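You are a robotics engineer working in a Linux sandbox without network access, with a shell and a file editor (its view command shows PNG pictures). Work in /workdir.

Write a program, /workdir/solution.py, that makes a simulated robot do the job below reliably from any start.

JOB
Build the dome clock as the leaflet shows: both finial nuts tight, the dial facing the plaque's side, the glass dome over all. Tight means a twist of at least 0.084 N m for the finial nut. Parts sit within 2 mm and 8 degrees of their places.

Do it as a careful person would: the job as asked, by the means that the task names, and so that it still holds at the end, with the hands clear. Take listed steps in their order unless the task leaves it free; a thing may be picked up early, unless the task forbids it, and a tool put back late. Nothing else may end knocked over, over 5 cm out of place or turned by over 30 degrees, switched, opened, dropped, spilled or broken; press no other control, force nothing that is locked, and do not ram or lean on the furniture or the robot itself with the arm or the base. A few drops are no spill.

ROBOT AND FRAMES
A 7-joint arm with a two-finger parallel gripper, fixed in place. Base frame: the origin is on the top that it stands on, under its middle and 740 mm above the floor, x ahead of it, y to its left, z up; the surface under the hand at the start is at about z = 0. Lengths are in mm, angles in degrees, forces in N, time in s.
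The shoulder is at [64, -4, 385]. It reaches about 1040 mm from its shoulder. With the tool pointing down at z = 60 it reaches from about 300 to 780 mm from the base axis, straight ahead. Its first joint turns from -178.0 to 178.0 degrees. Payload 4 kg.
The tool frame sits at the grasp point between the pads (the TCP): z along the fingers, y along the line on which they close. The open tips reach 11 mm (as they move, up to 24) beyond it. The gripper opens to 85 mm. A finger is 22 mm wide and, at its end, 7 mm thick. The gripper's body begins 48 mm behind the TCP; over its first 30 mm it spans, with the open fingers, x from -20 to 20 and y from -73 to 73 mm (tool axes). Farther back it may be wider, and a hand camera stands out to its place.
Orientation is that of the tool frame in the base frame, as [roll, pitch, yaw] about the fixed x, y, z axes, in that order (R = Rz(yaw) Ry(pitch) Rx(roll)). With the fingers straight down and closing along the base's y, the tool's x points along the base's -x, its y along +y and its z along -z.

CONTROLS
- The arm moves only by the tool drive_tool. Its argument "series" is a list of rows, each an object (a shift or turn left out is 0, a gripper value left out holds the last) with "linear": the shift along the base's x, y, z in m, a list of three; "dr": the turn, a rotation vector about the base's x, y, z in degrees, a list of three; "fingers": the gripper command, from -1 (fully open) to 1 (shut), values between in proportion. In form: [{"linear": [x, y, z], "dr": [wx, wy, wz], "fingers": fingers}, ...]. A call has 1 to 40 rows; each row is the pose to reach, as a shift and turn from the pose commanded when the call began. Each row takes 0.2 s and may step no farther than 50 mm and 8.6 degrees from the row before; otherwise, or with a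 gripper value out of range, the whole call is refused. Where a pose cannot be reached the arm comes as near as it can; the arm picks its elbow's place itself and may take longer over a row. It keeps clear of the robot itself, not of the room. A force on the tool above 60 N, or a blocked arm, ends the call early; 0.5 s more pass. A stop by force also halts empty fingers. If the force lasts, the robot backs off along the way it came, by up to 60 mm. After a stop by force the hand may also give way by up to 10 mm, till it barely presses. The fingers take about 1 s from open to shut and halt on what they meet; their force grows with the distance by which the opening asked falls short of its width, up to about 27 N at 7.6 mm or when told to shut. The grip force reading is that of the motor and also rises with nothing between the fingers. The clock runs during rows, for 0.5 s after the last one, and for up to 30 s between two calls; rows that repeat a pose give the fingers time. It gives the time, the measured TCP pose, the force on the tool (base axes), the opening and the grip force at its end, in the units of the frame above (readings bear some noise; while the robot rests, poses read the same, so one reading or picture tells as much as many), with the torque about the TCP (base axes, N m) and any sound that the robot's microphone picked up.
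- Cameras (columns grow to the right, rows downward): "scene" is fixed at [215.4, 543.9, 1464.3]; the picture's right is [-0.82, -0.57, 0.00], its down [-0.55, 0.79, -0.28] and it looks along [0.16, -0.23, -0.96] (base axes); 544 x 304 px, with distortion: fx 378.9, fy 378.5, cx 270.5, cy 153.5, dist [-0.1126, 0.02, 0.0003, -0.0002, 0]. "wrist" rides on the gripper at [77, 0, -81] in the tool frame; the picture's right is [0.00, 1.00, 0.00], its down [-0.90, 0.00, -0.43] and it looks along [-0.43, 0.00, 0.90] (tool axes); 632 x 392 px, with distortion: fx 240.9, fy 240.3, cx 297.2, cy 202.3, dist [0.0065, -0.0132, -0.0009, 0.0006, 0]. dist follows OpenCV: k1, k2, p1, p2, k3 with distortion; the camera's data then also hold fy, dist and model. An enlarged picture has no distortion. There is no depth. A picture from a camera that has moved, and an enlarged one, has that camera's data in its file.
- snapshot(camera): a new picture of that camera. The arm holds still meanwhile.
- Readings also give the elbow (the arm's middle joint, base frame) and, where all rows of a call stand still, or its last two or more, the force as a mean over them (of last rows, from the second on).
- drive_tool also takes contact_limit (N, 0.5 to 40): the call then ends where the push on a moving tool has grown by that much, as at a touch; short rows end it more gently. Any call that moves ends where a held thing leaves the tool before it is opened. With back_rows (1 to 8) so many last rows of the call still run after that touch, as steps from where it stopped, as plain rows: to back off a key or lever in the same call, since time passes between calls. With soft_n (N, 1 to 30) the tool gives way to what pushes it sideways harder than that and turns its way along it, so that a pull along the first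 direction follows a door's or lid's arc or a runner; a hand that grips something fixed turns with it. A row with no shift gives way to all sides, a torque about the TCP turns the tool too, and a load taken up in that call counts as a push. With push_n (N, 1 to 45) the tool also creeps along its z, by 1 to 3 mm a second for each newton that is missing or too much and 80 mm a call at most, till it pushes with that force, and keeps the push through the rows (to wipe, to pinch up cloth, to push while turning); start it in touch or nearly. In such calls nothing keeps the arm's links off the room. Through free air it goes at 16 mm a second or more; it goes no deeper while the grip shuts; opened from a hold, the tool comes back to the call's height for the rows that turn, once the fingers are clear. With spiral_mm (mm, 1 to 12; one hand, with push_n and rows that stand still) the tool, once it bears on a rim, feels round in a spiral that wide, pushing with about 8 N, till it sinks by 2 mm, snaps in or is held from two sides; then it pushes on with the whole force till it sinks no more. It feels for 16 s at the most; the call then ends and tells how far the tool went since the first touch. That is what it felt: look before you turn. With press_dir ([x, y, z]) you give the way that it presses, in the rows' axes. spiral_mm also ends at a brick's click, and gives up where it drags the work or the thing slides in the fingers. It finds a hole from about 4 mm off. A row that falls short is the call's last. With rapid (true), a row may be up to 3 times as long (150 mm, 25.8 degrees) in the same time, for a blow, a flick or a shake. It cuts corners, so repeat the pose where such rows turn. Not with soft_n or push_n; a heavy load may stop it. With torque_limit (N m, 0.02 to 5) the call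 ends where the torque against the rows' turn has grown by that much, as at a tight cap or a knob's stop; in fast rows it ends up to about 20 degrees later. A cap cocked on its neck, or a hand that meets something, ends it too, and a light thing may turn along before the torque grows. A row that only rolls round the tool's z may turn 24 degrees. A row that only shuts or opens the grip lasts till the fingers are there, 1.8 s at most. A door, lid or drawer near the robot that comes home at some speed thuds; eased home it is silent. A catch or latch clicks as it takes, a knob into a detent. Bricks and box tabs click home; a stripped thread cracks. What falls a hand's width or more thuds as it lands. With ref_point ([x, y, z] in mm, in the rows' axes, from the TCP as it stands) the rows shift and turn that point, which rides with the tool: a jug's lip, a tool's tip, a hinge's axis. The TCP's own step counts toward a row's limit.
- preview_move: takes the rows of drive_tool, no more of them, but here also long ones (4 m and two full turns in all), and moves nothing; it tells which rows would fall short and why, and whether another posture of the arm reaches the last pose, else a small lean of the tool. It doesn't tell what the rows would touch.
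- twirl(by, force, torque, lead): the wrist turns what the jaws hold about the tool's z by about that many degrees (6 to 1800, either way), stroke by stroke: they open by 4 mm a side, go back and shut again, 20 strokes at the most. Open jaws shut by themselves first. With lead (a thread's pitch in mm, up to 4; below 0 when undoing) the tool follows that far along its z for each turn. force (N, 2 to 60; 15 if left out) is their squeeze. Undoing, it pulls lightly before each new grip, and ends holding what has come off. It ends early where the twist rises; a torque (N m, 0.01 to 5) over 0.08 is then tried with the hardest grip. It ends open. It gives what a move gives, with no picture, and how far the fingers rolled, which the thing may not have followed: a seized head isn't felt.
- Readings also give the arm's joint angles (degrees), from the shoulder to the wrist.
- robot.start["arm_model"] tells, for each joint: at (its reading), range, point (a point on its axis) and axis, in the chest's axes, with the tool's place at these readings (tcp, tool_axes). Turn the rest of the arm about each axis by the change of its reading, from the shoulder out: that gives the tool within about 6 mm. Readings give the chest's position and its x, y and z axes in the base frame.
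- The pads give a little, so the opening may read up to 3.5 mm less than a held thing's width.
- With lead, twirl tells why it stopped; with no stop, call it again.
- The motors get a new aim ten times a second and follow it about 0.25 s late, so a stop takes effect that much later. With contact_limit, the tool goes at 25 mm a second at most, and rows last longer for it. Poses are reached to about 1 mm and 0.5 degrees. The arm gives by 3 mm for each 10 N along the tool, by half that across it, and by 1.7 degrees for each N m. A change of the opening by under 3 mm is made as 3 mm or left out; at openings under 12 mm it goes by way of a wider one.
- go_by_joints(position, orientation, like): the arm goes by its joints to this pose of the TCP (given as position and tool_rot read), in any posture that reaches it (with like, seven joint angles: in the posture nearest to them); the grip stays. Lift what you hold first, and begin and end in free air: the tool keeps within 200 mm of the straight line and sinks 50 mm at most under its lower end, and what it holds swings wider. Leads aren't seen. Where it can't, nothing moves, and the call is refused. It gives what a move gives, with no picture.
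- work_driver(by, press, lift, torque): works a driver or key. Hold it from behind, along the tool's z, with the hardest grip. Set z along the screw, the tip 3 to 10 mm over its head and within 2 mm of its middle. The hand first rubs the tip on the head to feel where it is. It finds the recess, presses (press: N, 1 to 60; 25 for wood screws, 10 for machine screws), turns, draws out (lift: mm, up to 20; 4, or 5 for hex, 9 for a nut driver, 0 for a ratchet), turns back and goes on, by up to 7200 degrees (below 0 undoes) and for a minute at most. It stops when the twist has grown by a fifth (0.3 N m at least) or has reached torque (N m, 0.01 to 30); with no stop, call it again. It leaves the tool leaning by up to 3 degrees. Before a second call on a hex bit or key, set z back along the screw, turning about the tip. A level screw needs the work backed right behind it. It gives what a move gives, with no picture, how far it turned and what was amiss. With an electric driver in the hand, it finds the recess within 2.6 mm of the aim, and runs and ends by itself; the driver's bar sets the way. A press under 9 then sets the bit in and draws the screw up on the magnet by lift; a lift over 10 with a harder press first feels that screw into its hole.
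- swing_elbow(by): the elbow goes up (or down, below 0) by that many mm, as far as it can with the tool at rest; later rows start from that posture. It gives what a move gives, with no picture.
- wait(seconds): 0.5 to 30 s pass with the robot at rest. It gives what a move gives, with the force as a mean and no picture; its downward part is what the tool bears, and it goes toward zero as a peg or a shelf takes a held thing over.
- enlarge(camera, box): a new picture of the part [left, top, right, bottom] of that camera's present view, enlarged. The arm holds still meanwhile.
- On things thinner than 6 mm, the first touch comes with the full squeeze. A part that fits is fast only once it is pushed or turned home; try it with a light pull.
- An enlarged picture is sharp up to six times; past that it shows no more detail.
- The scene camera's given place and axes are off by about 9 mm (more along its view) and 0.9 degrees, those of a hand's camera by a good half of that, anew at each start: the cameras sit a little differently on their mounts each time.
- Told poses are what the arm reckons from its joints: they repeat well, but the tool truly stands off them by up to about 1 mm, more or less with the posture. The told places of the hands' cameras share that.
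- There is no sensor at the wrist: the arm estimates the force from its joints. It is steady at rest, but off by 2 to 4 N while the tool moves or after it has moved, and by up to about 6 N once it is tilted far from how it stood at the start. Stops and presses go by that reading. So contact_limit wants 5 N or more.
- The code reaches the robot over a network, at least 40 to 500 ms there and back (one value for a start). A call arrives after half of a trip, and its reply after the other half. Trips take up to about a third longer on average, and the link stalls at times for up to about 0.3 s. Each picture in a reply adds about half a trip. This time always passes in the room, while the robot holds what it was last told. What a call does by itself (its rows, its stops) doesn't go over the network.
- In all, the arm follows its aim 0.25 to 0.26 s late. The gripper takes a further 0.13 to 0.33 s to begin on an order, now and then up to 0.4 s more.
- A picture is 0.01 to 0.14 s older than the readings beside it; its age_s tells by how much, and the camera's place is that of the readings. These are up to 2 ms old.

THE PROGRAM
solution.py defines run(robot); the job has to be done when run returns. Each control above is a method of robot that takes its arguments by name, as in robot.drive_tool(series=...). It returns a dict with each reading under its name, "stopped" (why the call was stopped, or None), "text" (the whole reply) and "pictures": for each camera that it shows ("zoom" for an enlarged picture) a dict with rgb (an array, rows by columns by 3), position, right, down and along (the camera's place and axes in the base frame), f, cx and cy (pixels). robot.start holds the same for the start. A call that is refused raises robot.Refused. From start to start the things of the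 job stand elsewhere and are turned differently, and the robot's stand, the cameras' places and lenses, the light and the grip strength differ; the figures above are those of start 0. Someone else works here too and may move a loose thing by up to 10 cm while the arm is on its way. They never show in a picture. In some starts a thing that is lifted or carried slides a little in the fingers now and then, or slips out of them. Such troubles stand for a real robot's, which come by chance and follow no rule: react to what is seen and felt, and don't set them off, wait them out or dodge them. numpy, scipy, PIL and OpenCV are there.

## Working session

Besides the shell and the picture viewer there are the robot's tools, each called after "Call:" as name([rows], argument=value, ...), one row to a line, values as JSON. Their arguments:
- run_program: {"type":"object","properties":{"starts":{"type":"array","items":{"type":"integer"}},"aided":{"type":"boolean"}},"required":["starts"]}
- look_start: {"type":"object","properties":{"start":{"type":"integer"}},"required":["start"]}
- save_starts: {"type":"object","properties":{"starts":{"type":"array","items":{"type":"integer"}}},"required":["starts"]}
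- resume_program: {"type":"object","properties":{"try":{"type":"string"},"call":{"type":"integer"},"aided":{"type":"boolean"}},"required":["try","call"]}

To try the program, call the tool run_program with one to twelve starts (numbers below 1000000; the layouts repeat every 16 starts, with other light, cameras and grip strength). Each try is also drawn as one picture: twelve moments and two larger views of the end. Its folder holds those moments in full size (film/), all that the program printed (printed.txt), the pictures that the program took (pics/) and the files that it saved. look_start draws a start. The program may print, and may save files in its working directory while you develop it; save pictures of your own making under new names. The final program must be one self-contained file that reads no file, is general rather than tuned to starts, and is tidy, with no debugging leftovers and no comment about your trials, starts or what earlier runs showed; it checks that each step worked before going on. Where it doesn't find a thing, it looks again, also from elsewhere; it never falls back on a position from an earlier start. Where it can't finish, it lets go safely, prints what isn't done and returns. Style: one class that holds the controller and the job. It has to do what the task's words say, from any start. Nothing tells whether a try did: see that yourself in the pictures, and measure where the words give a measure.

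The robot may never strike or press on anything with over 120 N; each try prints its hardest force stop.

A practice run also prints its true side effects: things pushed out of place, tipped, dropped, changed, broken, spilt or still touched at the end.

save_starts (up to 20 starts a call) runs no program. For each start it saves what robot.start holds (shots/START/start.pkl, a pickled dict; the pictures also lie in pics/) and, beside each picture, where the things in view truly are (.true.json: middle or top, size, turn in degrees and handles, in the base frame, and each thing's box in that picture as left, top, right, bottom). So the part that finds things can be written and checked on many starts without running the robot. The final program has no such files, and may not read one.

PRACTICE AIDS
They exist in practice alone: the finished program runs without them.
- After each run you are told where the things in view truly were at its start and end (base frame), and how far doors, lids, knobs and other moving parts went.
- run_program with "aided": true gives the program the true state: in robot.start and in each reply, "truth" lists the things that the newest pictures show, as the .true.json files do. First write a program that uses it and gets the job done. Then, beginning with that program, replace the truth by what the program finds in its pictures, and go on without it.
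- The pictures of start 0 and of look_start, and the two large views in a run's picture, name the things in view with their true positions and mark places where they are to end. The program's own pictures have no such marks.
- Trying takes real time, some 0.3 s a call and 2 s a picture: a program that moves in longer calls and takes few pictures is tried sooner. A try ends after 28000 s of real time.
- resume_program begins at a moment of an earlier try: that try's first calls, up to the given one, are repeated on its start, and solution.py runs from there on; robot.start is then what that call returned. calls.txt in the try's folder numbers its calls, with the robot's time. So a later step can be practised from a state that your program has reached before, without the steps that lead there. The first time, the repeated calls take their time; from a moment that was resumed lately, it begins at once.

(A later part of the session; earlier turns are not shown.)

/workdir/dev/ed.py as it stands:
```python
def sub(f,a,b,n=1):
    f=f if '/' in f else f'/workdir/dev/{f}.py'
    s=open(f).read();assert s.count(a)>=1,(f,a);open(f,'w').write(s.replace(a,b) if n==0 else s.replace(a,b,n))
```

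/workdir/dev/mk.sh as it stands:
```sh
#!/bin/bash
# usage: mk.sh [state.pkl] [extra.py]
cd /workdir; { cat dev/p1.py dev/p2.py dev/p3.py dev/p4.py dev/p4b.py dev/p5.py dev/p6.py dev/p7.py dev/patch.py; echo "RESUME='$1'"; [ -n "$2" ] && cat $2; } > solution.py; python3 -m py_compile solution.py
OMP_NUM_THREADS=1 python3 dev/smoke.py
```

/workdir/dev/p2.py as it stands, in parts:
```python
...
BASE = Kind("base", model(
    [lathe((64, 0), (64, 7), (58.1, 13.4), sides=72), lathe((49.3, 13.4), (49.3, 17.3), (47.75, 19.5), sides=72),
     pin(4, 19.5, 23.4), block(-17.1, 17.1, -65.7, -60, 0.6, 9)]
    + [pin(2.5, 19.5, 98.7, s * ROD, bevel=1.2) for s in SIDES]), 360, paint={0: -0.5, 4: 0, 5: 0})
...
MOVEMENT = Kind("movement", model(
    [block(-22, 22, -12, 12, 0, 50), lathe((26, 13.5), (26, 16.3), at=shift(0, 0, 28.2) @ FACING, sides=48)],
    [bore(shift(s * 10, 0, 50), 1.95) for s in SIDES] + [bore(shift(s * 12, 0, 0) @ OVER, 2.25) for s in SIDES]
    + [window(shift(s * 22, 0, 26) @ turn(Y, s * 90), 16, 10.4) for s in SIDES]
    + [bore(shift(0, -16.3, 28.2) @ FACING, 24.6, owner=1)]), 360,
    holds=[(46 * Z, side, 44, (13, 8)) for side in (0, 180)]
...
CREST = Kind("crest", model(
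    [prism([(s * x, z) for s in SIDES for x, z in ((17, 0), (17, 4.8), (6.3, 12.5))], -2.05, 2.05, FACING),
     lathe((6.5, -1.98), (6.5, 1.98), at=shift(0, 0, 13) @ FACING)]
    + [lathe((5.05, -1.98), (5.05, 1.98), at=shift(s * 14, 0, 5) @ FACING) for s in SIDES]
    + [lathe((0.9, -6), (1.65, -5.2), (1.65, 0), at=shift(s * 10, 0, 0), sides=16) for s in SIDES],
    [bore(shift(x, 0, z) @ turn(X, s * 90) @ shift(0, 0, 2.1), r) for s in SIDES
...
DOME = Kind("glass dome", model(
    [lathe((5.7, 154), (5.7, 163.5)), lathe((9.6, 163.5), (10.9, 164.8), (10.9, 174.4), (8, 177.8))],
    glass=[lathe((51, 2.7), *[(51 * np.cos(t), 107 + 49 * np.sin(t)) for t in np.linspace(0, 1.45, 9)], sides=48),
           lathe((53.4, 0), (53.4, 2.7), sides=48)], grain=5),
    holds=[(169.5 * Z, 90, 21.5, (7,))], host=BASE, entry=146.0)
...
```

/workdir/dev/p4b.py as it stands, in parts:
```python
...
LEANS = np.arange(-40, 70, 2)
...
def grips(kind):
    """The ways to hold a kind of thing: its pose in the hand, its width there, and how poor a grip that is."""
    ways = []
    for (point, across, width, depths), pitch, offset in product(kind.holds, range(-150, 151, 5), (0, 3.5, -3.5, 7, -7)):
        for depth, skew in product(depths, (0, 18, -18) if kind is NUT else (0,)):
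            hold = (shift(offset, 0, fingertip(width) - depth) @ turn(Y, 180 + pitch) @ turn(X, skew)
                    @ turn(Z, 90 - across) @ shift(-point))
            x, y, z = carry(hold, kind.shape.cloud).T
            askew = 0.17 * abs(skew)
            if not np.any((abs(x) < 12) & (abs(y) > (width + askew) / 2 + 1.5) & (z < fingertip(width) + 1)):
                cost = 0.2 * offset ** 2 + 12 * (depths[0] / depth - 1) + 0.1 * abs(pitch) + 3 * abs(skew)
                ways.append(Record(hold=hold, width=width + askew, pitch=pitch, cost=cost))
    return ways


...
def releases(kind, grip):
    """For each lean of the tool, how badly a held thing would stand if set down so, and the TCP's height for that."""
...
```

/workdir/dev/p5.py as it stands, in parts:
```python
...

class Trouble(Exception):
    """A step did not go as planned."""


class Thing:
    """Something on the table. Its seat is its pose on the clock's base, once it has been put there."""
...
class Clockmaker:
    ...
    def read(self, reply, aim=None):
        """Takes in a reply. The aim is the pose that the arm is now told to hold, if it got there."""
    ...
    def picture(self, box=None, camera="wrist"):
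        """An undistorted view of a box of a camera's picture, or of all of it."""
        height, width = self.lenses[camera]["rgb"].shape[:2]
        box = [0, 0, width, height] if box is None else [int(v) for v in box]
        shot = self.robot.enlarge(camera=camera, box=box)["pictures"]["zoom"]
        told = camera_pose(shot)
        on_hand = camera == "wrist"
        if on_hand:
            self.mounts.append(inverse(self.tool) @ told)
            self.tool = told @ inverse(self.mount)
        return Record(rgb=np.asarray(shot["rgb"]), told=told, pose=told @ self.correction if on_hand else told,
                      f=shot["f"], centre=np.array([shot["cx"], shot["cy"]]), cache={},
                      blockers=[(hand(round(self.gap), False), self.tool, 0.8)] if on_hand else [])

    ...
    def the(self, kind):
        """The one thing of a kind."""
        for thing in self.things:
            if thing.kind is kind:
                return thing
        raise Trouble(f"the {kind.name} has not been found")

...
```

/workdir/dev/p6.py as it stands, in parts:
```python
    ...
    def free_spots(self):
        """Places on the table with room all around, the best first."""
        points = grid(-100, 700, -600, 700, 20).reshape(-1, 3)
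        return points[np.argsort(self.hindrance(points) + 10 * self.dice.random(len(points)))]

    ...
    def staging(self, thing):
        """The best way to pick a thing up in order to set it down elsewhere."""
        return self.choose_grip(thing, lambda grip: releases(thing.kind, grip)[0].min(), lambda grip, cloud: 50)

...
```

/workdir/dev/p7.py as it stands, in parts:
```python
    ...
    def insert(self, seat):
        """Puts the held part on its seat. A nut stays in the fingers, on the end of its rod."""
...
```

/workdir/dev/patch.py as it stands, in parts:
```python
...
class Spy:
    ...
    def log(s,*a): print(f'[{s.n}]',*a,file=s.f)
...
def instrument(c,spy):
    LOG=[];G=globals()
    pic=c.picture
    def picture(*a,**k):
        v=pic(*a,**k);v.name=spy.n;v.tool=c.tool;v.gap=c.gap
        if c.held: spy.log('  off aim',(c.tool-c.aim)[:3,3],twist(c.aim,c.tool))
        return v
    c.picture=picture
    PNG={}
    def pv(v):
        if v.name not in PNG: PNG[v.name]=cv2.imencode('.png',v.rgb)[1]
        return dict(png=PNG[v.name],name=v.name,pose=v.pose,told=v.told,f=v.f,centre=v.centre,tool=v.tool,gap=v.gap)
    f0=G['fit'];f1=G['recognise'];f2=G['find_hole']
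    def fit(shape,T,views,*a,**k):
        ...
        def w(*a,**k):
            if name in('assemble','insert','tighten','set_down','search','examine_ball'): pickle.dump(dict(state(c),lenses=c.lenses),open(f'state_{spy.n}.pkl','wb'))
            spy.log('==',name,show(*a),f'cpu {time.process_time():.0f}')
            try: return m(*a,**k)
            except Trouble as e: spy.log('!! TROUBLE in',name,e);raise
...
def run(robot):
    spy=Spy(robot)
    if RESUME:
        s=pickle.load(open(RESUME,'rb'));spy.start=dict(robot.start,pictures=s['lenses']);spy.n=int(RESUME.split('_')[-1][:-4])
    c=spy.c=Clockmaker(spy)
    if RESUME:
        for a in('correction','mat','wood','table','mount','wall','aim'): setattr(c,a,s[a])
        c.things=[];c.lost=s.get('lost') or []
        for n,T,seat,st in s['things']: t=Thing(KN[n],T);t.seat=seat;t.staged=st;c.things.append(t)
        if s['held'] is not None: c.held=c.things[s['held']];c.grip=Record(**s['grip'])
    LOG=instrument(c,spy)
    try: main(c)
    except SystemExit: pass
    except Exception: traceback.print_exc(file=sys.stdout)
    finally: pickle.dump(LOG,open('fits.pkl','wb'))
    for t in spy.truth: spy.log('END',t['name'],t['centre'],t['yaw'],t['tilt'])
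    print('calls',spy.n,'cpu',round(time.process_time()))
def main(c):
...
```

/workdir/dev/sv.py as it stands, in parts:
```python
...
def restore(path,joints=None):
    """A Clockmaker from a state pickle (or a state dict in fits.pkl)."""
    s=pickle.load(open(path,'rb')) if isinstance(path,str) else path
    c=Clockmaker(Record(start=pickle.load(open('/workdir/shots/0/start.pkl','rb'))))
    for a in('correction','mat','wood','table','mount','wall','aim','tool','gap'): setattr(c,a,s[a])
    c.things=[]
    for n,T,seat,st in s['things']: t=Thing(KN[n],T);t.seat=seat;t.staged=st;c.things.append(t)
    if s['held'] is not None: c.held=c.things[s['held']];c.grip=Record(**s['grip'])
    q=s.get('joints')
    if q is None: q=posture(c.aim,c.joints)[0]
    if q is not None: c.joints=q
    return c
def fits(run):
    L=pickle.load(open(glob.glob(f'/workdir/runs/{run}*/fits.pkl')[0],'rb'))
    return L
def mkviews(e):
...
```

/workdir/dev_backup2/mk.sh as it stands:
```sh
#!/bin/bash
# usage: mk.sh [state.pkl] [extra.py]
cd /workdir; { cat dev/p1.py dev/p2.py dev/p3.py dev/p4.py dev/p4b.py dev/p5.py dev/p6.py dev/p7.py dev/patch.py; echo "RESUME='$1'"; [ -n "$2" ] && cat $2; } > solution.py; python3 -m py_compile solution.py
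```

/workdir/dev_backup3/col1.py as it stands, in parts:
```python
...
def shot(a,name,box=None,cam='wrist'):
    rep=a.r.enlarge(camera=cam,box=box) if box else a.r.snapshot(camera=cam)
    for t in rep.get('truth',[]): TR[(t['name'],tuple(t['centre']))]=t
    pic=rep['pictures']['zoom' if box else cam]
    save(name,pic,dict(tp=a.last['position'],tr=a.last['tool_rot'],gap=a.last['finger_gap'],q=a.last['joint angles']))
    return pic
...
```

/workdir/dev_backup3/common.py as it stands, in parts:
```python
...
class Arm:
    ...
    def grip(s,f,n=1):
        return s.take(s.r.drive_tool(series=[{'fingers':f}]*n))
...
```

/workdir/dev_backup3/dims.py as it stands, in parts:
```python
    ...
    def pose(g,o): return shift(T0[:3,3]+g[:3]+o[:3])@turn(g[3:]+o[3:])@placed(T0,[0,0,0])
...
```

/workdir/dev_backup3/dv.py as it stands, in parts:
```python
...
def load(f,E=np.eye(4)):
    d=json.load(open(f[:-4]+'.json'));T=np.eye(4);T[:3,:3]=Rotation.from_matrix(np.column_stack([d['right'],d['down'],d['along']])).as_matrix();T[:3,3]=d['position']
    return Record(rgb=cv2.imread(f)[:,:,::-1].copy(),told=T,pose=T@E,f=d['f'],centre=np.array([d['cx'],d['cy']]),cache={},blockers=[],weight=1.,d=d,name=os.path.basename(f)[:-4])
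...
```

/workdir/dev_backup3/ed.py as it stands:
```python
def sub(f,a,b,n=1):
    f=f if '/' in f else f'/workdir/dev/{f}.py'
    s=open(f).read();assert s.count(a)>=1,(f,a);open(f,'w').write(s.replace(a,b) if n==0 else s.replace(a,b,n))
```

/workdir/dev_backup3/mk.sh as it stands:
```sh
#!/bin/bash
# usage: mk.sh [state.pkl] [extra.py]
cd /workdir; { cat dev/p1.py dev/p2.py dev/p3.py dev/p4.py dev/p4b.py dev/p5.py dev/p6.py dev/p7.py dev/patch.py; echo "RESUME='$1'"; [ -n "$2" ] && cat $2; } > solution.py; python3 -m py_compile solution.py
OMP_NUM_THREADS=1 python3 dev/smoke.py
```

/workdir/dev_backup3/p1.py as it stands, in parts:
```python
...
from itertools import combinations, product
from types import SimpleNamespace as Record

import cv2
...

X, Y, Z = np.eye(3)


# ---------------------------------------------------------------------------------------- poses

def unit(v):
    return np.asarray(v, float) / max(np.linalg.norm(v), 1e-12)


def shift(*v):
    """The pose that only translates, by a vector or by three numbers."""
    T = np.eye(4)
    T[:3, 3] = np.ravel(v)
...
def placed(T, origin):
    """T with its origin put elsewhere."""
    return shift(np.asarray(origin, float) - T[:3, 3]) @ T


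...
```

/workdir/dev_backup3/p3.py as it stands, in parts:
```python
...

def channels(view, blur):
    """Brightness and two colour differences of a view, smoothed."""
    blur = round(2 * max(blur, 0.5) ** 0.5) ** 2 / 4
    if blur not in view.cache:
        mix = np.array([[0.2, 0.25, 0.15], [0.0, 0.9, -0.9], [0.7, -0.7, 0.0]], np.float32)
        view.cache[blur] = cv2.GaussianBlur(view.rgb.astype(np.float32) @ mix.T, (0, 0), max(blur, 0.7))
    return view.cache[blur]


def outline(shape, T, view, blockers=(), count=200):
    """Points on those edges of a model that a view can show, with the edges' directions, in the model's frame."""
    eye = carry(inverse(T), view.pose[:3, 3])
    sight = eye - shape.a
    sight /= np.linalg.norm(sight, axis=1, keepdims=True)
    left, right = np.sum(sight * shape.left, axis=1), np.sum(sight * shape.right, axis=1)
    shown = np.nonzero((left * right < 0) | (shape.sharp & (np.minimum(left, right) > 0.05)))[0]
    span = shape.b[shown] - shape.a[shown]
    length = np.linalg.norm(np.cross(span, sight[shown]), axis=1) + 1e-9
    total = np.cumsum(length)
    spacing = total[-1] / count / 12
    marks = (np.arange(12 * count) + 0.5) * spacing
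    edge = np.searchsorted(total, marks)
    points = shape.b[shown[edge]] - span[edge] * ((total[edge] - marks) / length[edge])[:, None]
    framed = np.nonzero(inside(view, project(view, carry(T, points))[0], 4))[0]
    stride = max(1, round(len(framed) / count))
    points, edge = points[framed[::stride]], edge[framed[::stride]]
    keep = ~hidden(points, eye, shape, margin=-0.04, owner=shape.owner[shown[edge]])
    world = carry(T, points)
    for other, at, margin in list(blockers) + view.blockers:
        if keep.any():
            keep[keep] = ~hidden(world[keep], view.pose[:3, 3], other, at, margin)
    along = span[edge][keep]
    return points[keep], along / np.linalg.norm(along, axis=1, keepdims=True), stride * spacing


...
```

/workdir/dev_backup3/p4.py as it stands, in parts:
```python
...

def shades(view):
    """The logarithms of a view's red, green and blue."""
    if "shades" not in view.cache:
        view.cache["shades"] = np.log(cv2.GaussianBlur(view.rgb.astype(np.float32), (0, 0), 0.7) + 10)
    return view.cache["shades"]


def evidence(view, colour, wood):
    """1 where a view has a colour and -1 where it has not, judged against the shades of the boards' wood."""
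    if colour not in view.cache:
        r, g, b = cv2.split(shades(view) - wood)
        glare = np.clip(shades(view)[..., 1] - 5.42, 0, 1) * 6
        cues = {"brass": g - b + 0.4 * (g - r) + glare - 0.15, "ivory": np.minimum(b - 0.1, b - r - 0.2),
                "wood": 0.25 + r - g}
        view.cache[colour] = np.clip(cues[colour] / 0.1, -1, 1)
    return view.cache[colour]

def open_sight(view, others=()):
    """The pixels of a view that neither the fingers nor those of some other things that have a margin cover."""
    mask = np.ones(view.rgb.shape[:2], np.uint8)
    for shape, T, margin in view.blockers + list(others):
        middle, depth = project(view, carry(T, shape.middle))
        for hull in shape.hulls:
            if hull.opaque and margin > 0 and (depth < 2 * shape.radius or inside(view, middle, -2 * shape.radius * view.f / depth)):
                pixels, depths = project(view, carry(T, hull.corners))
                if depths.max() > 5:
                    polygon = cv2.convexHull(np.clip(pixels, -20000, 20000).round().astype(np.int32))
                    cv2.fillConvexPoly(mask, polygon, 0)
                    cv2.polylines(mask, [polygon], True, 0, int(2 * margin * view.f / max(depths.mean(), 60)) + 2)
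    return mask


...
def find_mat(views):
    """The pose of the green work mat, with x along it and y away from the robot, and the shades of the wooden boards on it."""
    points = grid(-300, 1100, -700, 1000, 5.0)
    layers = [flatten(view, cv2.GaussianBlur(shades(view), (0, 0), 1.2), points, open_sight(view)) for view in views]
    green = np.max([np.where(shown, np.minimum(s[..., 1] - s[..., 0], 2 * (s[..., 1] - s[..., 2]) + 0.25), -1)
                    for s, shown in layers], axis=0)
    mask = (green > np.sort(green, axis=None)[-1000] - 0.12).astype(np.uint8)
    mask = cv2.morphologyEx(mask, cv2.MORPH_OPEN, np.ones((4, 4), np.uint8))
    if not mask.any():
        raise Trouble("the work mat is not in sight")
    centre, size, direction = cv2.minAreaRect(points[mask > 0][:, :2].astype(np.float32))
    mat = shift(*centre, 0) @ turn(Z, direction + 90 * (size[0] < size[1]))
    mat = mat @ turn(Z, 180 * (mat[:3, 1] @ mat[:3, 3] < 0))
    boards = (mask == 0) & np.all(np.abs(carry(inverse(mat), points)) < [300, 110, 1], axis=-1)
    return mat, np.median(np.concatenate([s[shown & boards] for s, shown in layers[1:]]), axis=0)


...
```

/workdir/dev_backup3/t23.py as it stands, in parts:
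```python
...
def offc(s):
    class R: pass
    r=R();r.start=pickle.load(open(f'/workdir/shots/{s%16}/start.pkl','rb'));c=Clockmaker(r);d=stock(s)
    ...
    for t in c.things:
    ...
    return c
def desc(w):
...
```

```bash
cd /workdir && cat > /tmp/d.py <<'E'
exec(open('dev/t23.py').read().split('for s in map')[0])
c=restore('runs/024_start65/state_1117.pkl')
m=c.the(MOVEMENT);t0=time.time();w=c.staging(m);print(desc(w),time.time()-t0);cs,h=releases(MOVEMENT,w.grip);i=cs.argmin();print(LEANS[i],cs[i])
E
OMP_NUM_THREADS=1 python3 /tmp/d.py; (OMP_NUM_THREADS=1 timeout 550 python3 dev/t23.py 36 37 38 > /tmp/o1 2>&1 & OMP_NUM_THREADS=1 timeout 550 python3 dev/t23.py 41 43 46 47 > /tmp/o2 2>&1; wait); cat /tmp/o1 /tmp/o2 | grep -v 'dome.*cam' | cut -c1-150
```

```text
c99 p55 x25 w28.3 g37.3 lean13/0 0.8910624980926514
-40 34.99999999999999
36 [[320.0, -360.0], [280.0, -400.0]]
   lum ball t30 stage c24 p-30 x-7 w16.0 g25.0 lean1/-7 rel30 c4 | direct c37 p0 x-7 w16.0 g25.0 lean0/0 place c26 drop4 g25.0 cam93 12.5s
   lum ball t38 stage NONEdirect c38 p-5 x6 w16.0 g25.0 lean5/0 place c22 drop2.5 g25.0 cam93 12.8s
   lum ball t11 stage c13 p10 x1 w16.0 g25.0 lean1/-0 rel-10 c2 | direct c55 p0 x-0 w16.0 g25.0 lean0/0 place c45 drop4 g22.0 cam-12 13.3s
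   lum ball t15 stage c9 p10 x-2 w16.0 g25.0 lean5/-0 rel-10 c3 | direct c52 p-5 x3 w16.0 g25.0 lean5/0 place c44 drop4 g22.0 cam93 13.8s
Traceback (most recent call last):
  File "/workdir/dev/t23.py", line 15, in <module>
    t=c.loose(kind);t0=time.time();tilt=angle(t.pose[:3,2],Z);o=f"{kind.name[-8:]:8s} t{tilt:.0f} "
  File "<string>", line 467, in loose
  File "<string>", line 457, in search
  File "<string>", line 263, in survey
  File "<string>", line 253, in overlook
  File "<string>", line 168, in travel
  File "<string>", line 75, in glide
AttributeError: 'R' object has no attribute 'drive_tool'
41 [[400.0, 380.0], [380.0, 420.0]]
    carrier t24 direct c13 p0 x-0 w12.0 g21.0 lean-24/0 place c6 drop0.7 g21.0 cam-90 0.6s
   nial nut t90 stage c53 p-80 x-12 w13.5 g22.5 lean-10/0 rel68 c23 | direct c10 p0 x-0 w13.5 g22.5 lean0/0 place c6 drop0.7 g22.5 cam-43 1.8s
   nial nut t90 stage c87 p55 x1 w13.5 g22.5 lean35/-0 rel-30 c51 | direct c10 p0 x-0 w13.5 g22.5 lean0/0 place c5 drop0.7 g22.5 cam-43 1.4s
   movement t87 stage c160 p-90 x-42 w44.0 g50.0 lean3/-1 rel10 c102 | direct c12 p0 x-0 w28.3 g37.3 lean0/0 place c7 drop0.7 g37.3 cam180 2.2s
43 [[280.0, 420.0], [240.0, 400.0]]
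   uard cup t31 stage c9 p0 x-0 w23.5 g32.5 lean31/-0 rel0 c1 | direct c12 p0 x-0 w23.5 g32.5 lean0/0 place c5 drop0.7 g32.5 cam0 0.9s
   nial nut t89 stage c53 p30 x-4 w13.5 g22.5 lean59/-0 rel-10 c28 | direct c12 p0 x-0 w13.5 g22.5 lean0/0 place c5 drop0.7 g22.5 cam0 2.2s
   nial nut t90 stage c46 p25 x-5 w13.5 g22.5 lean65/-0 rel-8 c22 | direct c11 p0 x-0 w13.5 g22.5 lean0/0 place c4 drop0.7 g22.5 cam0 1.6s
   movement t87 stage c121 p80 x42 w44.0 g53.0 lean7/1 rel0 c101 | direct c9 p0 x-0 w28.3 g37.3 lean0/0 place c4 drop0.7 g37.3 cam0 1.5s
46 [[320.0, -360.0], [340.0, -360.0]]
   n plinth t46 stage c47 p-70 x-12 w16.5 g25.5 lean24/0 rel66 c13 | direct c26 p0 x3 w16.5 g25.5 lean0/0 place c22 drop6 g25.5 cam179 13.2s
   nial nut t90 stage c53 p30 x-4 w13.5 g22.5 lean60/-0 rel-10 c28 | direct c9 p0 x-0 w13.5 g22.5 lean0/0 place c4 drop0.7 g22.5 cam-46 2.0s
   nial nut t89 stage c49 p30 x-4 w13.5 g22.5 lean59/-0 rel-10 c28 | direct c9 p0 x-0 w13.5 g22.5 lean0/0 place c3 drop0.7 g22.5 cam-46 1.7s
   movement t180 stage c132 p120 x26 w28.3 g37.3 lean60/-0 rel-40 c105 | direct c7 p0 x-0 w28.3 g37.3 lean0/0 place c5 drop0.7 g37.3 cam-180 0.9s
47 [[360.0, 340.0], [340.0, 360.0]]
    carrier t25 direct c11 p0 x-0 w12.0 g21.0 lean25/0 place c5 drop0.7 g21.0 cam-90 0.4s
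   nial nut t90 stage c49 p25 x-5 w13.5 g22.5 lean65/-0 rel-8 c22 | direct c13 p0 x-0 w13.5 g22.5 lean0/0 place c6 drop0.7 g22.5 cam-139 1.7s
   nial nut t89 stage c76 p-90 x-12 w13.5 g22.5 lean1/0 rel68 c34 | direct c10 p0 x-0 w13.5 g22.5 lean0/0 place c6 drop0.7 g22.5 cam-139 1.3s
   movement t0 direct c14 p0 x-0 w28.3 g37.3 lean0/-0 place c7 drop0.7 g37.3 cam-180 0.1s
```

```bash
cd /workdir && python3 - <<'E'
import sys;sys.path.insert(0,'/workdir/dev')
from ed import sub
s=open('dev/p4b.py').read()
if 'kind.holds[0][2]' not in s:
    sub('p4b',"""                cost = 0.2 * offset ** 2 + 12 * (depths[0] / depth - 1) + 0.1 * abs(pitch) + 3 * abs(skew)
""","""                cost = (0.2 * offset ** 2 + 12 * (depths[0] / depth - 1) + 0.1 * abs(pitch) + 3 * abs(skew)
                        + 20 * (width != kind.holds[0][2]))
""")
E
cat > /tmp/d.py <<'E'
exec(open('dev/t23.py').read().split('for s in map')[0])
for s in (41,43):
    c=offc(s);m=c.the(MOVEMENT);print(s,m.pose[2].round(2),m.pose[:3,3])
    c.things=[t for t in c.things if t.kind in(MOVEMENT,DOME,CREST,BASE) or not t.kind.holds]
    for k in range(3):
        w=c.staging(m);cs,h=releases(MOVEMENT,w.grip);i=cs.argmin();print('  ',desc(w),'hold',w.grip.hold[:3,3],'rel',LEANS[i],cs[i].round())
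        if cs[i]<99: break
        m.pose=placed(m.pose,c.free_spots()[0]+Z*m.pose[2,3])
print(sorted({(g.pitch) for g in grips(MOVEMENT) if g.width>40}))
E
OMP_NUM_THREADS=1 python3 /tmp/d.py
```

```text
41 [ 0.02  1.    0.05 16.12] [416.34 -58.48  16.12]
   c210 p-90 x-42 w44.0 g50.0 lean3/-1 hold [-42.5    0.    14.14] rel 10 102.0
   c67 p40 x30 w44.0 g53.0 lean47/1 hold [29.57  0.   44.38] rel -40 5.0
43 [ 0.02  1.    0.05 16.14] [448.75  -5.33  16.14]
   c171 p80 x42 w44.0 g53.0 lean7/1 hold [41.8   0.   17.13] rel 0 101.0
   c75 p-60 x-40 w44.0 g53.0 lean-27/-1 hold [-39.84   0.    32.14] rel 60 7.0
[-150, -145, -140, -135, -130, -125, -120, -115, -110, -105, -100, -95, -90, -85, -80, -75, -70, -65, -60, -55, -50, -45, -40, -35, -30, -25, -20, -15, -10, -5, 0, 5, 10, 15, 20, 25, 30, 35, 40, 45, 50, 55, 60, 65, 70, 75, 80, 85, 90, 95, 100, 105, 110, 115, 120, 125, 130, 135, 140, 145, 150]
```

```bash
cd /workdir && for s in 65 66 69 73; do ls -l --time-style=full-iso runs/024_start$s/pics | sed -n '2p;$p' | awk '{print $7,$9}'; stat -c '%y %n' runs/024_start$s/log.txt runs/024_start$s/state_2*.pkl 2>/dev/null | head -3| cut -c12-19,36-; done; bash dev/mk.sh
```

```text
00:00:00.000000000 000_scene.json
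00:00:00.000000000 999_zoom.png
09:53:55 runs/024_start65/log.txt
09:13:07 runs/024_start65/state_266.pkl
09:13:21 runs/024_start65/state_281.pkl
00:00:00.000000000 000_scene.json
00:00:00.000000000 002_zoom.png
09:07:34 runs/024_start66/log.txt
00:00:00.000000000 000_scene.json
00:00:00.000000000 558_zoom.png
09:18:53 runs/024_start69/log.txt
09:11:48 runs/024_start69/state_204.pkl
09:12:08 runs/024_start69/state_219.pkl
00:00:00.000000000 000_scene.json
00:00:00.000000000 954_zoom.png
09:29:36 runs/024_start73/log.txt
09:11:59 runs/024_start73/state_213.pkl
09:12:17 runs/024_start73/state_226.pkl
```

Call:
run_program(starts=[81,82,83,84,85,86,89,90,91,92,93,94], aided=true)

```text
start 81: the simulator could not run this start; take another

start 82: the simulator could not run this start; take another

start 83: the simulator could not run this start; take another

start 84: the simulator could not run this start; take another

start 85: the simulator could not run this start; take another

start 86: the simulator could not run this start; take another

start 89: the simulator could not run this start; take another

start 90: the simulator could not run this start; take another

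start 91: the simulator could not run this start; take another

start 92: the simulator could not run this start; take another

start 93: the simulator could not run this start; take another

start 94: the simulator could not run this start; take another
```

```bash
cd /workdir && ls runs | tail -15 && ls -la runs/025* 2>/dev/null | head -20; free -m; ps aux --sort=-%mem | head -5 | cut -c1-160; df -h /workdir | tail -1; du -sh runs
```

```text
024_start66
024_start69
024_start73
025_start81
025_start82
025_start83
025_start84
025_start85
025_start86
025_start89
025_start90
025_start91
025_start92
025_start93
025_start94
runs/025_start81:
total 116
drwxr-xr-x  4 agent agent  4096 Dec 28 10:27 .
drwxr-xr-x 65 agent agent  4096 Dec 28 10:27 ..
drwxr-xr-x  2 agent agent  4096 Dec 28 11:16 .link
-rw-r--r--  1 agent agent  3736 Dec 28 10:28 log.txt
drwxr-xr-x  2 agent agent  4096 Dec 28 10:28 pics
-rw-r--r--  1 agent agent     0 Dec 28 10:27 printed.txt
-rw-r--r--  1 agent agent 98283 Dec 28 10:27 solution.py

runs/025_start82:
total 116
drwxr-xr-x  4 agent agent  4096 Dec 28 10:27 .
drwxr-xr-x 65 agent agent  4096 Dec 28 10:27 ..
drwxr-xr-x  2 agent agent  4096 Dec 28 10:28 .link
-rw-r--r--  1 agent agent  3492 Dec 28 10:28 log.txt
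drwxr-xr-x  2 agent agent  4096 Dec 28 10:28 pics
-rw-r--r--  1 agent agent     0 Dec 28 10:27 printed.txt
-rw-r--r--  1 agent agent 98283 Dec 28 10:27 solution.py

               total        used        free      shared  buff/cache   available
Mem:            3984         295        3775          13          73        3688
Swap:              0           0           0
USER       PID %CPU %MEM    VSZ   RSS TTY      STAT START   TIME COMMAND
root         1  0.4  0.3  66072 13932 ?        S<Ll 04:58   1:44 /process_api --firecracker-init --addr 0.0.0.0:2024 --max-ws-buffer-size 32768 --block-local-co
agent    12311  0.0  0.1   7112  4208 ?        R    11:19   0:00 ps aux --sort=-%mem
agent    12313  0.0  0.0   7696  3340 ?        S    11:19   0:00 cut -c1-160
/dev/vda        252G  3.6G   78G   5% /
2.2G	runs
```

```bash
cd /workdir && for s in 81 82 83 84 85 86 89 90 91 92 93 94; do echo "$s $(stat -c %y runs/025_start$s/log.txt | cut -c12-19) $(tail -1 runs/025_start$s/log.txt | cut -c1-110)"; done; head -8 runs/025_start82/log.txt | cut -c1-170; head -8 runs/025_start92/log.txt | cut -c1-170
```

```text
81 10:28:35 [63]  . drive 3  [368.7, 26.7, 340.0] [-179.9, 0.1, 134.8] F [0.5, -0.3, 0.4] g 85.2 q [8, 5, 4, 115, 0, 61, 1
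82 10:28:21 [61]  . drive 3  [355.8, 115.5, 340.3] [-179.9, -0.2, 180.0] F [-0.7, 0.3, 0.8] g 85.1 q [23, 6, 3, 113, 0, 61
83 10:28:40 [64]  . drive 3  [364.2, -57.9, 339.7] [179.9, 0.1, 134.7] F [-0.2, 0.9, -0.5] g 85.0 q [-7, 5, 4, 115, 0, 60,
84 10:28:36 [61]  . drive 3  [350.7, -130.1, 339.7] [-180.0, 0.0, 135.0] F [2.4, 0.5, -0.2] g 85.1 q [-22, 6, 3, 113, 0, 6
85 10:29:19 [71]  . drive 3  [357.6, 271.0, 118.2] [-179.9, 0.1, 75.0] F [-1.2, 0.2, -1.2] g 85.0 q [42, 39, 0, 115, 0, 26
86 10:28:54 [64]  . drive 3  [382.4, -88.0, 339.9] [-179.9, 0.0, 134.4] F [1.3, 3.8, 0.9] g 85.2 q [-14, 8, 2, 111, 0, 61,
89 10:39:19 [70]  . drive 3  [491.6, -28.8, 109.1] [179.9, 9.9, 30.0] F [0.2, 0.8, 0.6] g 85.2 q [0, 46, 1, 100, 7, 42, 25
90 10:28:31 [61]  . drive 3  [595.2, 313.2, 339.6] [180.0, 0.1, 179.8] F [0.7, -0.2, 1.7] g 85.1 q [30, 47, -2, 48, 1, 86,
91 10:28:58 [63]  . drive 3  [368.6, -26.0, 339.7] [180.0, 0.0, 135.7] F [0.7, 2.0, -0.3] g 85.1 q [-1, 5, 4, 115, 0, 60, 
92 10:28:48 [61]  . drive 3  [350.8, 162.8, 340.1] [-179.8, 0.3, -179.8] F [-0.2, 2.3, 0.8] g 85.1 q [30, 8, 1, 111, 0, 61
93 10:28:46 [61]  . drive 3  [611.0, 230.1, 339.6] [-179.9, 0.0, 179.9] F [0.5, -1.5, 1.1] g 85.2 q [22, 43, -2, 55, 2, 82
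94 10:28:50 [61]  . drive 3  [370.5, -102.4, 340.3] [-179.9, 0.0, 135.3] F [-0.8, 1.1, 0.8] g 85.2 q [-16, 7, 2, 112, 0, 6
[0] == take_stock  cpu 1
[3]  . drive 5  [191.5, 482.4, 360.1] [179.7, 0.0, 177.4] F [0.0, -0.5, -0.4] g 85.1 q [71, 28, -6, 78, 3, 74, 100] t 1.9
[4]  . go_by 0  [305.3, 352.0, 360.2] [179.8, 0.0, 175.4] F [0.6, -0.8, 0.0] g 85.1 q [54, 19, -1, 92, 0, 69, 120] t 3.7
[5]  . drive 3  [305.1, 352.5, 360.1] [179.9, 0.0, 175.4] F [0.6, -0.9, 0.0] g 85.1 q [54, 19, -1, 92, 0, 69, 120] t 4.8
[7]  . go_by 0  [305.2, 352.8, 360.1] [-179.9, 0.1, 113.4] F [0.9, -0.7, 1.0] g 85.1 q [54, 19, -2, 92, 1, 69, 58] t 9.0
[8]  . go_by 0  [305.0, 352.9, 359.8] [-179.8, 0.1, 55.3] F [-0.2, -1.0, -0.4] g 85.1 q [54, 19, 0, 92, 0, 69, 0] t 12.6
[9]  . drive 3  [305.0, 352.9, 359.8] [-179.8, 0.1, 55.3] F [-0.3, -1.1, -0.5] g 85.1 q [54, 19, 0, 92, 0, 69, 0] t 13.8
[11]  . go_by 0  [305.5, 352.5, 359.8] [-179.9, 0.0, -6.8] F [-0.3, -1.5, 2.6] g 85.1 q [55, 19, 0, 92, 0, 69, -62] t 17.9
[0] == take_stock  cpu 1
[3]  . drive 5  [410.9, 356.0, 359.7] [180.0, -0.1, -179.9] F [0.9, -0.2, -0.3] g 85.1 q [38, 29, -12, 78, 6, 74, 130] t 1.8
[4]  . go_by 0  [294.8, 400.1, 359.9] [-180.0, 0.1, 179.5] F [1.5, 0.6, 2.4] g 85.1 q [59, 23, -1, 86, 0, 71, 120] t 3.6
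[5]  . drive 3  [295.3, 400.0, 359.6] [-179.9, 0.0, 179.5] F [1.6, 0.6, 2.3] g 85.1 q [59, 23, -1, 86, 0, 71, 120] t 4.9
[7]  . go_by 0  [295.2, 399.5, 359.7] [-179.8, 0.1, 119.6] F [-1.7, 2.8, 0.1] g 85.1 q [60, 23, 2, 86, -1, 71, 61] t 8.9
[8]  . go_by 0  [295.2, 399.7, 360.0] [-179.9, 0.0, 59.4] F [0.2, 0.9, -0.1] g 85.1 q [59, 23, -1, 86, 0, 71, 0] t 12.7
[9]  . drive 3  [295.1, 399.7, 360.0] [-179.9, 0.0, 59.5] F [0.3, 0.8, -0.1] g 85.1 q [59, 23, -1, 86, 0, 71, 0] t 13.9
[11]  . go_by 0  [294.9, 399.7, 360.2] [-179.8, 0.1, -0.4] F [-0.3, 0.4, 0.8] g 85.1 q [59, 23, -1, 86, 0, 71, -60] t 17.8
```

```bash
cd /workdir && cat > /tmp/e.py <<'E'
import sys;sys.path.insert(0,'/workdir/dev')
from ed import sub
sub('p1',"from types import SimpleNamespace as Record\n","from types import SimpleNamespace\n")
sub('p1','''X, Y, Z = np.eye(3)
''','''X, Y, Z = np.eye(3)


class Record(SimpleNamespace):
    """A bundle of named values that is equal only to itself."""

    __eq__, __hash__ = object.__eq__, object.__hash__


class Trouble(Exception):
    """A step did not go as planned."""
''')
sub('p5','''class Trouble(Exception):
    """A step did not go as planned."""


''','')
s=open('/workdir/dev/p3.py').read()
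a=s.index("def channels(");b=s.index("def outline(")
s=s[:a]+'''@lru_cache(18)
def blurred(view, blur):
    mix = np.array([[0.2, 0.25, 0.15], [0.0, 0.9, -0.9], [0.7, -0.7, 0.0]], np.float32)
    return cv2.GaussianBlur(cv2.transform(view.rgb.astype(np.float32), mix), (0, 0), max(blur, 0.7))


def channels(view, blur):
    """Brightness and two colour differences of a view, smoothed by about so many pixels."""
    return blurred(view, round(2 * max(blur, 0.5) ** 0.5) ** 2 / 4)


'''+s[b:]
open('/workdir/dev/p3.py','w').write(s)
s=open('/workdir/dev/p4.py').read()
a=s.index("def shades(");b=s.index("def open_sight(")
s=s[:a]+'''def shades(view):
    """The logarithms of a view's red, green and blue."""
    return np.log(cv2.GaussianBlur(view.rgb.astype(np.float32), (0, 0), 0.7) + 10)


@lru_cache(6)
def evidence(view, colour, wood):
    """1 where a view has a colour and -1 where it has not, judged against the shades of the boards' wood."""
    r, g, b = (shade - level for shade, level in zip(cv2.split(shades(view)), wood))
    glare = np.clip(g + wood[1] - 5.42, 0, 1) * 6
    cues = {"brass": g - b + 0.4 * (g - r) + glare - 0.15, "ivory": np.minimum(b - 0.1, b - r - 0.2), "wood": 0.25 + r - g}
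    return np.clip(cues[colour] / 0.1, -1, 1)


'''+s[b:]
open('/workdir/dev/p4.py','w').write(s)
sub('p4',"return mat, np.median(np.concatenate([s[shown & boards] for s, shown in layers[1:]]), axis=0)","return mat, tuple(np.median(np.concatenate([s[shown & boards] for s, shown in layers[1:]]), axis=0))")
sub('p5',', centre=np.array([shot["cx"], shot["cy"]]), cache={},',', centre=np.array([shot["cx"], shot["cy"]]),')
# dev log streamed to disk
sub('patch',"    LOG=[];G=globals()\n","""    G=globals();out=open('fits.pkl','wb')
    class LOG:
        def append(e): pickle.dump(e,out);out.flush()
""")
sub('patch',"""    PNG={}
    def pv(v):
        if v.name not in PNG: PNG[v.name]=cv2.imencode('.png',v.rgb)[1]
        return dict(png=PNG[v.name],""","""    PNG=set()
    def pv(v):
        png=None if v.name in PNG else cv2.imencode('.png',v.rgb)[1];PNG.add(v.name)
        return dict(png=png,""")
sub('patch',"    finally: pickle.dump(LOG,open('fits.pkl','wb'))\n","")
sub('patch',"print('calls',spy.n,","import resource;print('MB',resource.getrusage(0).ru_maxrss//1024,'calls',spy.n,")
sub('patch',"        c.things=[];c.lost","        c.wood=tuple(c.wood);c.things=[];c.lost")
sub('sv',"""    L=pickle.load(open(glob.glob(f'/workdir/runs/{run}*/fits.pkl')[0],'rb'))
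""","""    f=open(glob.glob(f'/workdir/runs/{run}*/fits.pkl')[0],'rb');L=[];P={}
    while True:
        try: e=pickle.load(f)
        except Exception: break
        if isinstance(e,list): return e
        for v in e['views']: v['png']=P.setdefault(v['name'],v['png'])
        L.append(e)
""")
sub('sv',"    c.things=[]\n    for n,T,seat,st in s['things']","    c.things=[];c.wood=tuple(c.wood)\n    for n,T,seat,st in s['things']")
E
python3 /tmp/e.py; grep -n 'cache' dev/p[1-7]*.py | grep -v lru_cache; grep -n 'Record\|exec' dev/dv.py | head; OMP_NUM_THREADS=1 python3 dev/mem.py 17
```

```text
3:    if os.path.exists(f'/workdir/dev/{f}.py'): exec(open(f'/workdir/dev/{f}.py').read())
9:    return Record(rgb=cv2.imread(f)[:,:,::-1].copy(),told=T,pose=T@E,f=d['f'],centre=np.array([d['cx'],d['cy']]),cache={},blockers=[],weight=1.,d=d,name=os.path.basename(f)[:-4])
import       peak 135 now 117 cpu 0.7
load         peak 151 now 151 cpu 0.9
32 35
calibrate    peak 227 now 227 cpu 7.1
leaflet      peak 229 now 229 cpu 7.9
base         peak 247 now 248 cpu 8.8
boards       peak 247 now 248 cpu 13.0
dome         peak 257 now 257 cpu 13.9
blobs        peak 260 now 260 cpu 14.6
11 [('eaflet', [613.3, 182.1]), ('base', [337.7, 338.7]), (' board', [578.9, 368.6]), ('column', [670.8, 339.7]), ('column', [617.1, 287.2]), (' board', [288.5, 122.4]), ('atform', [266.9, 144.1]), ('crest', [278.1, 70.1]), ('s dome', [239.5, -62.9])]
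caches       peak 268 now 268 cpu 16.3
```

```bash
cd /workdir && rm -rf runs/025_*/pics && bash dev/mk.sh
```

```text
(no output)
```

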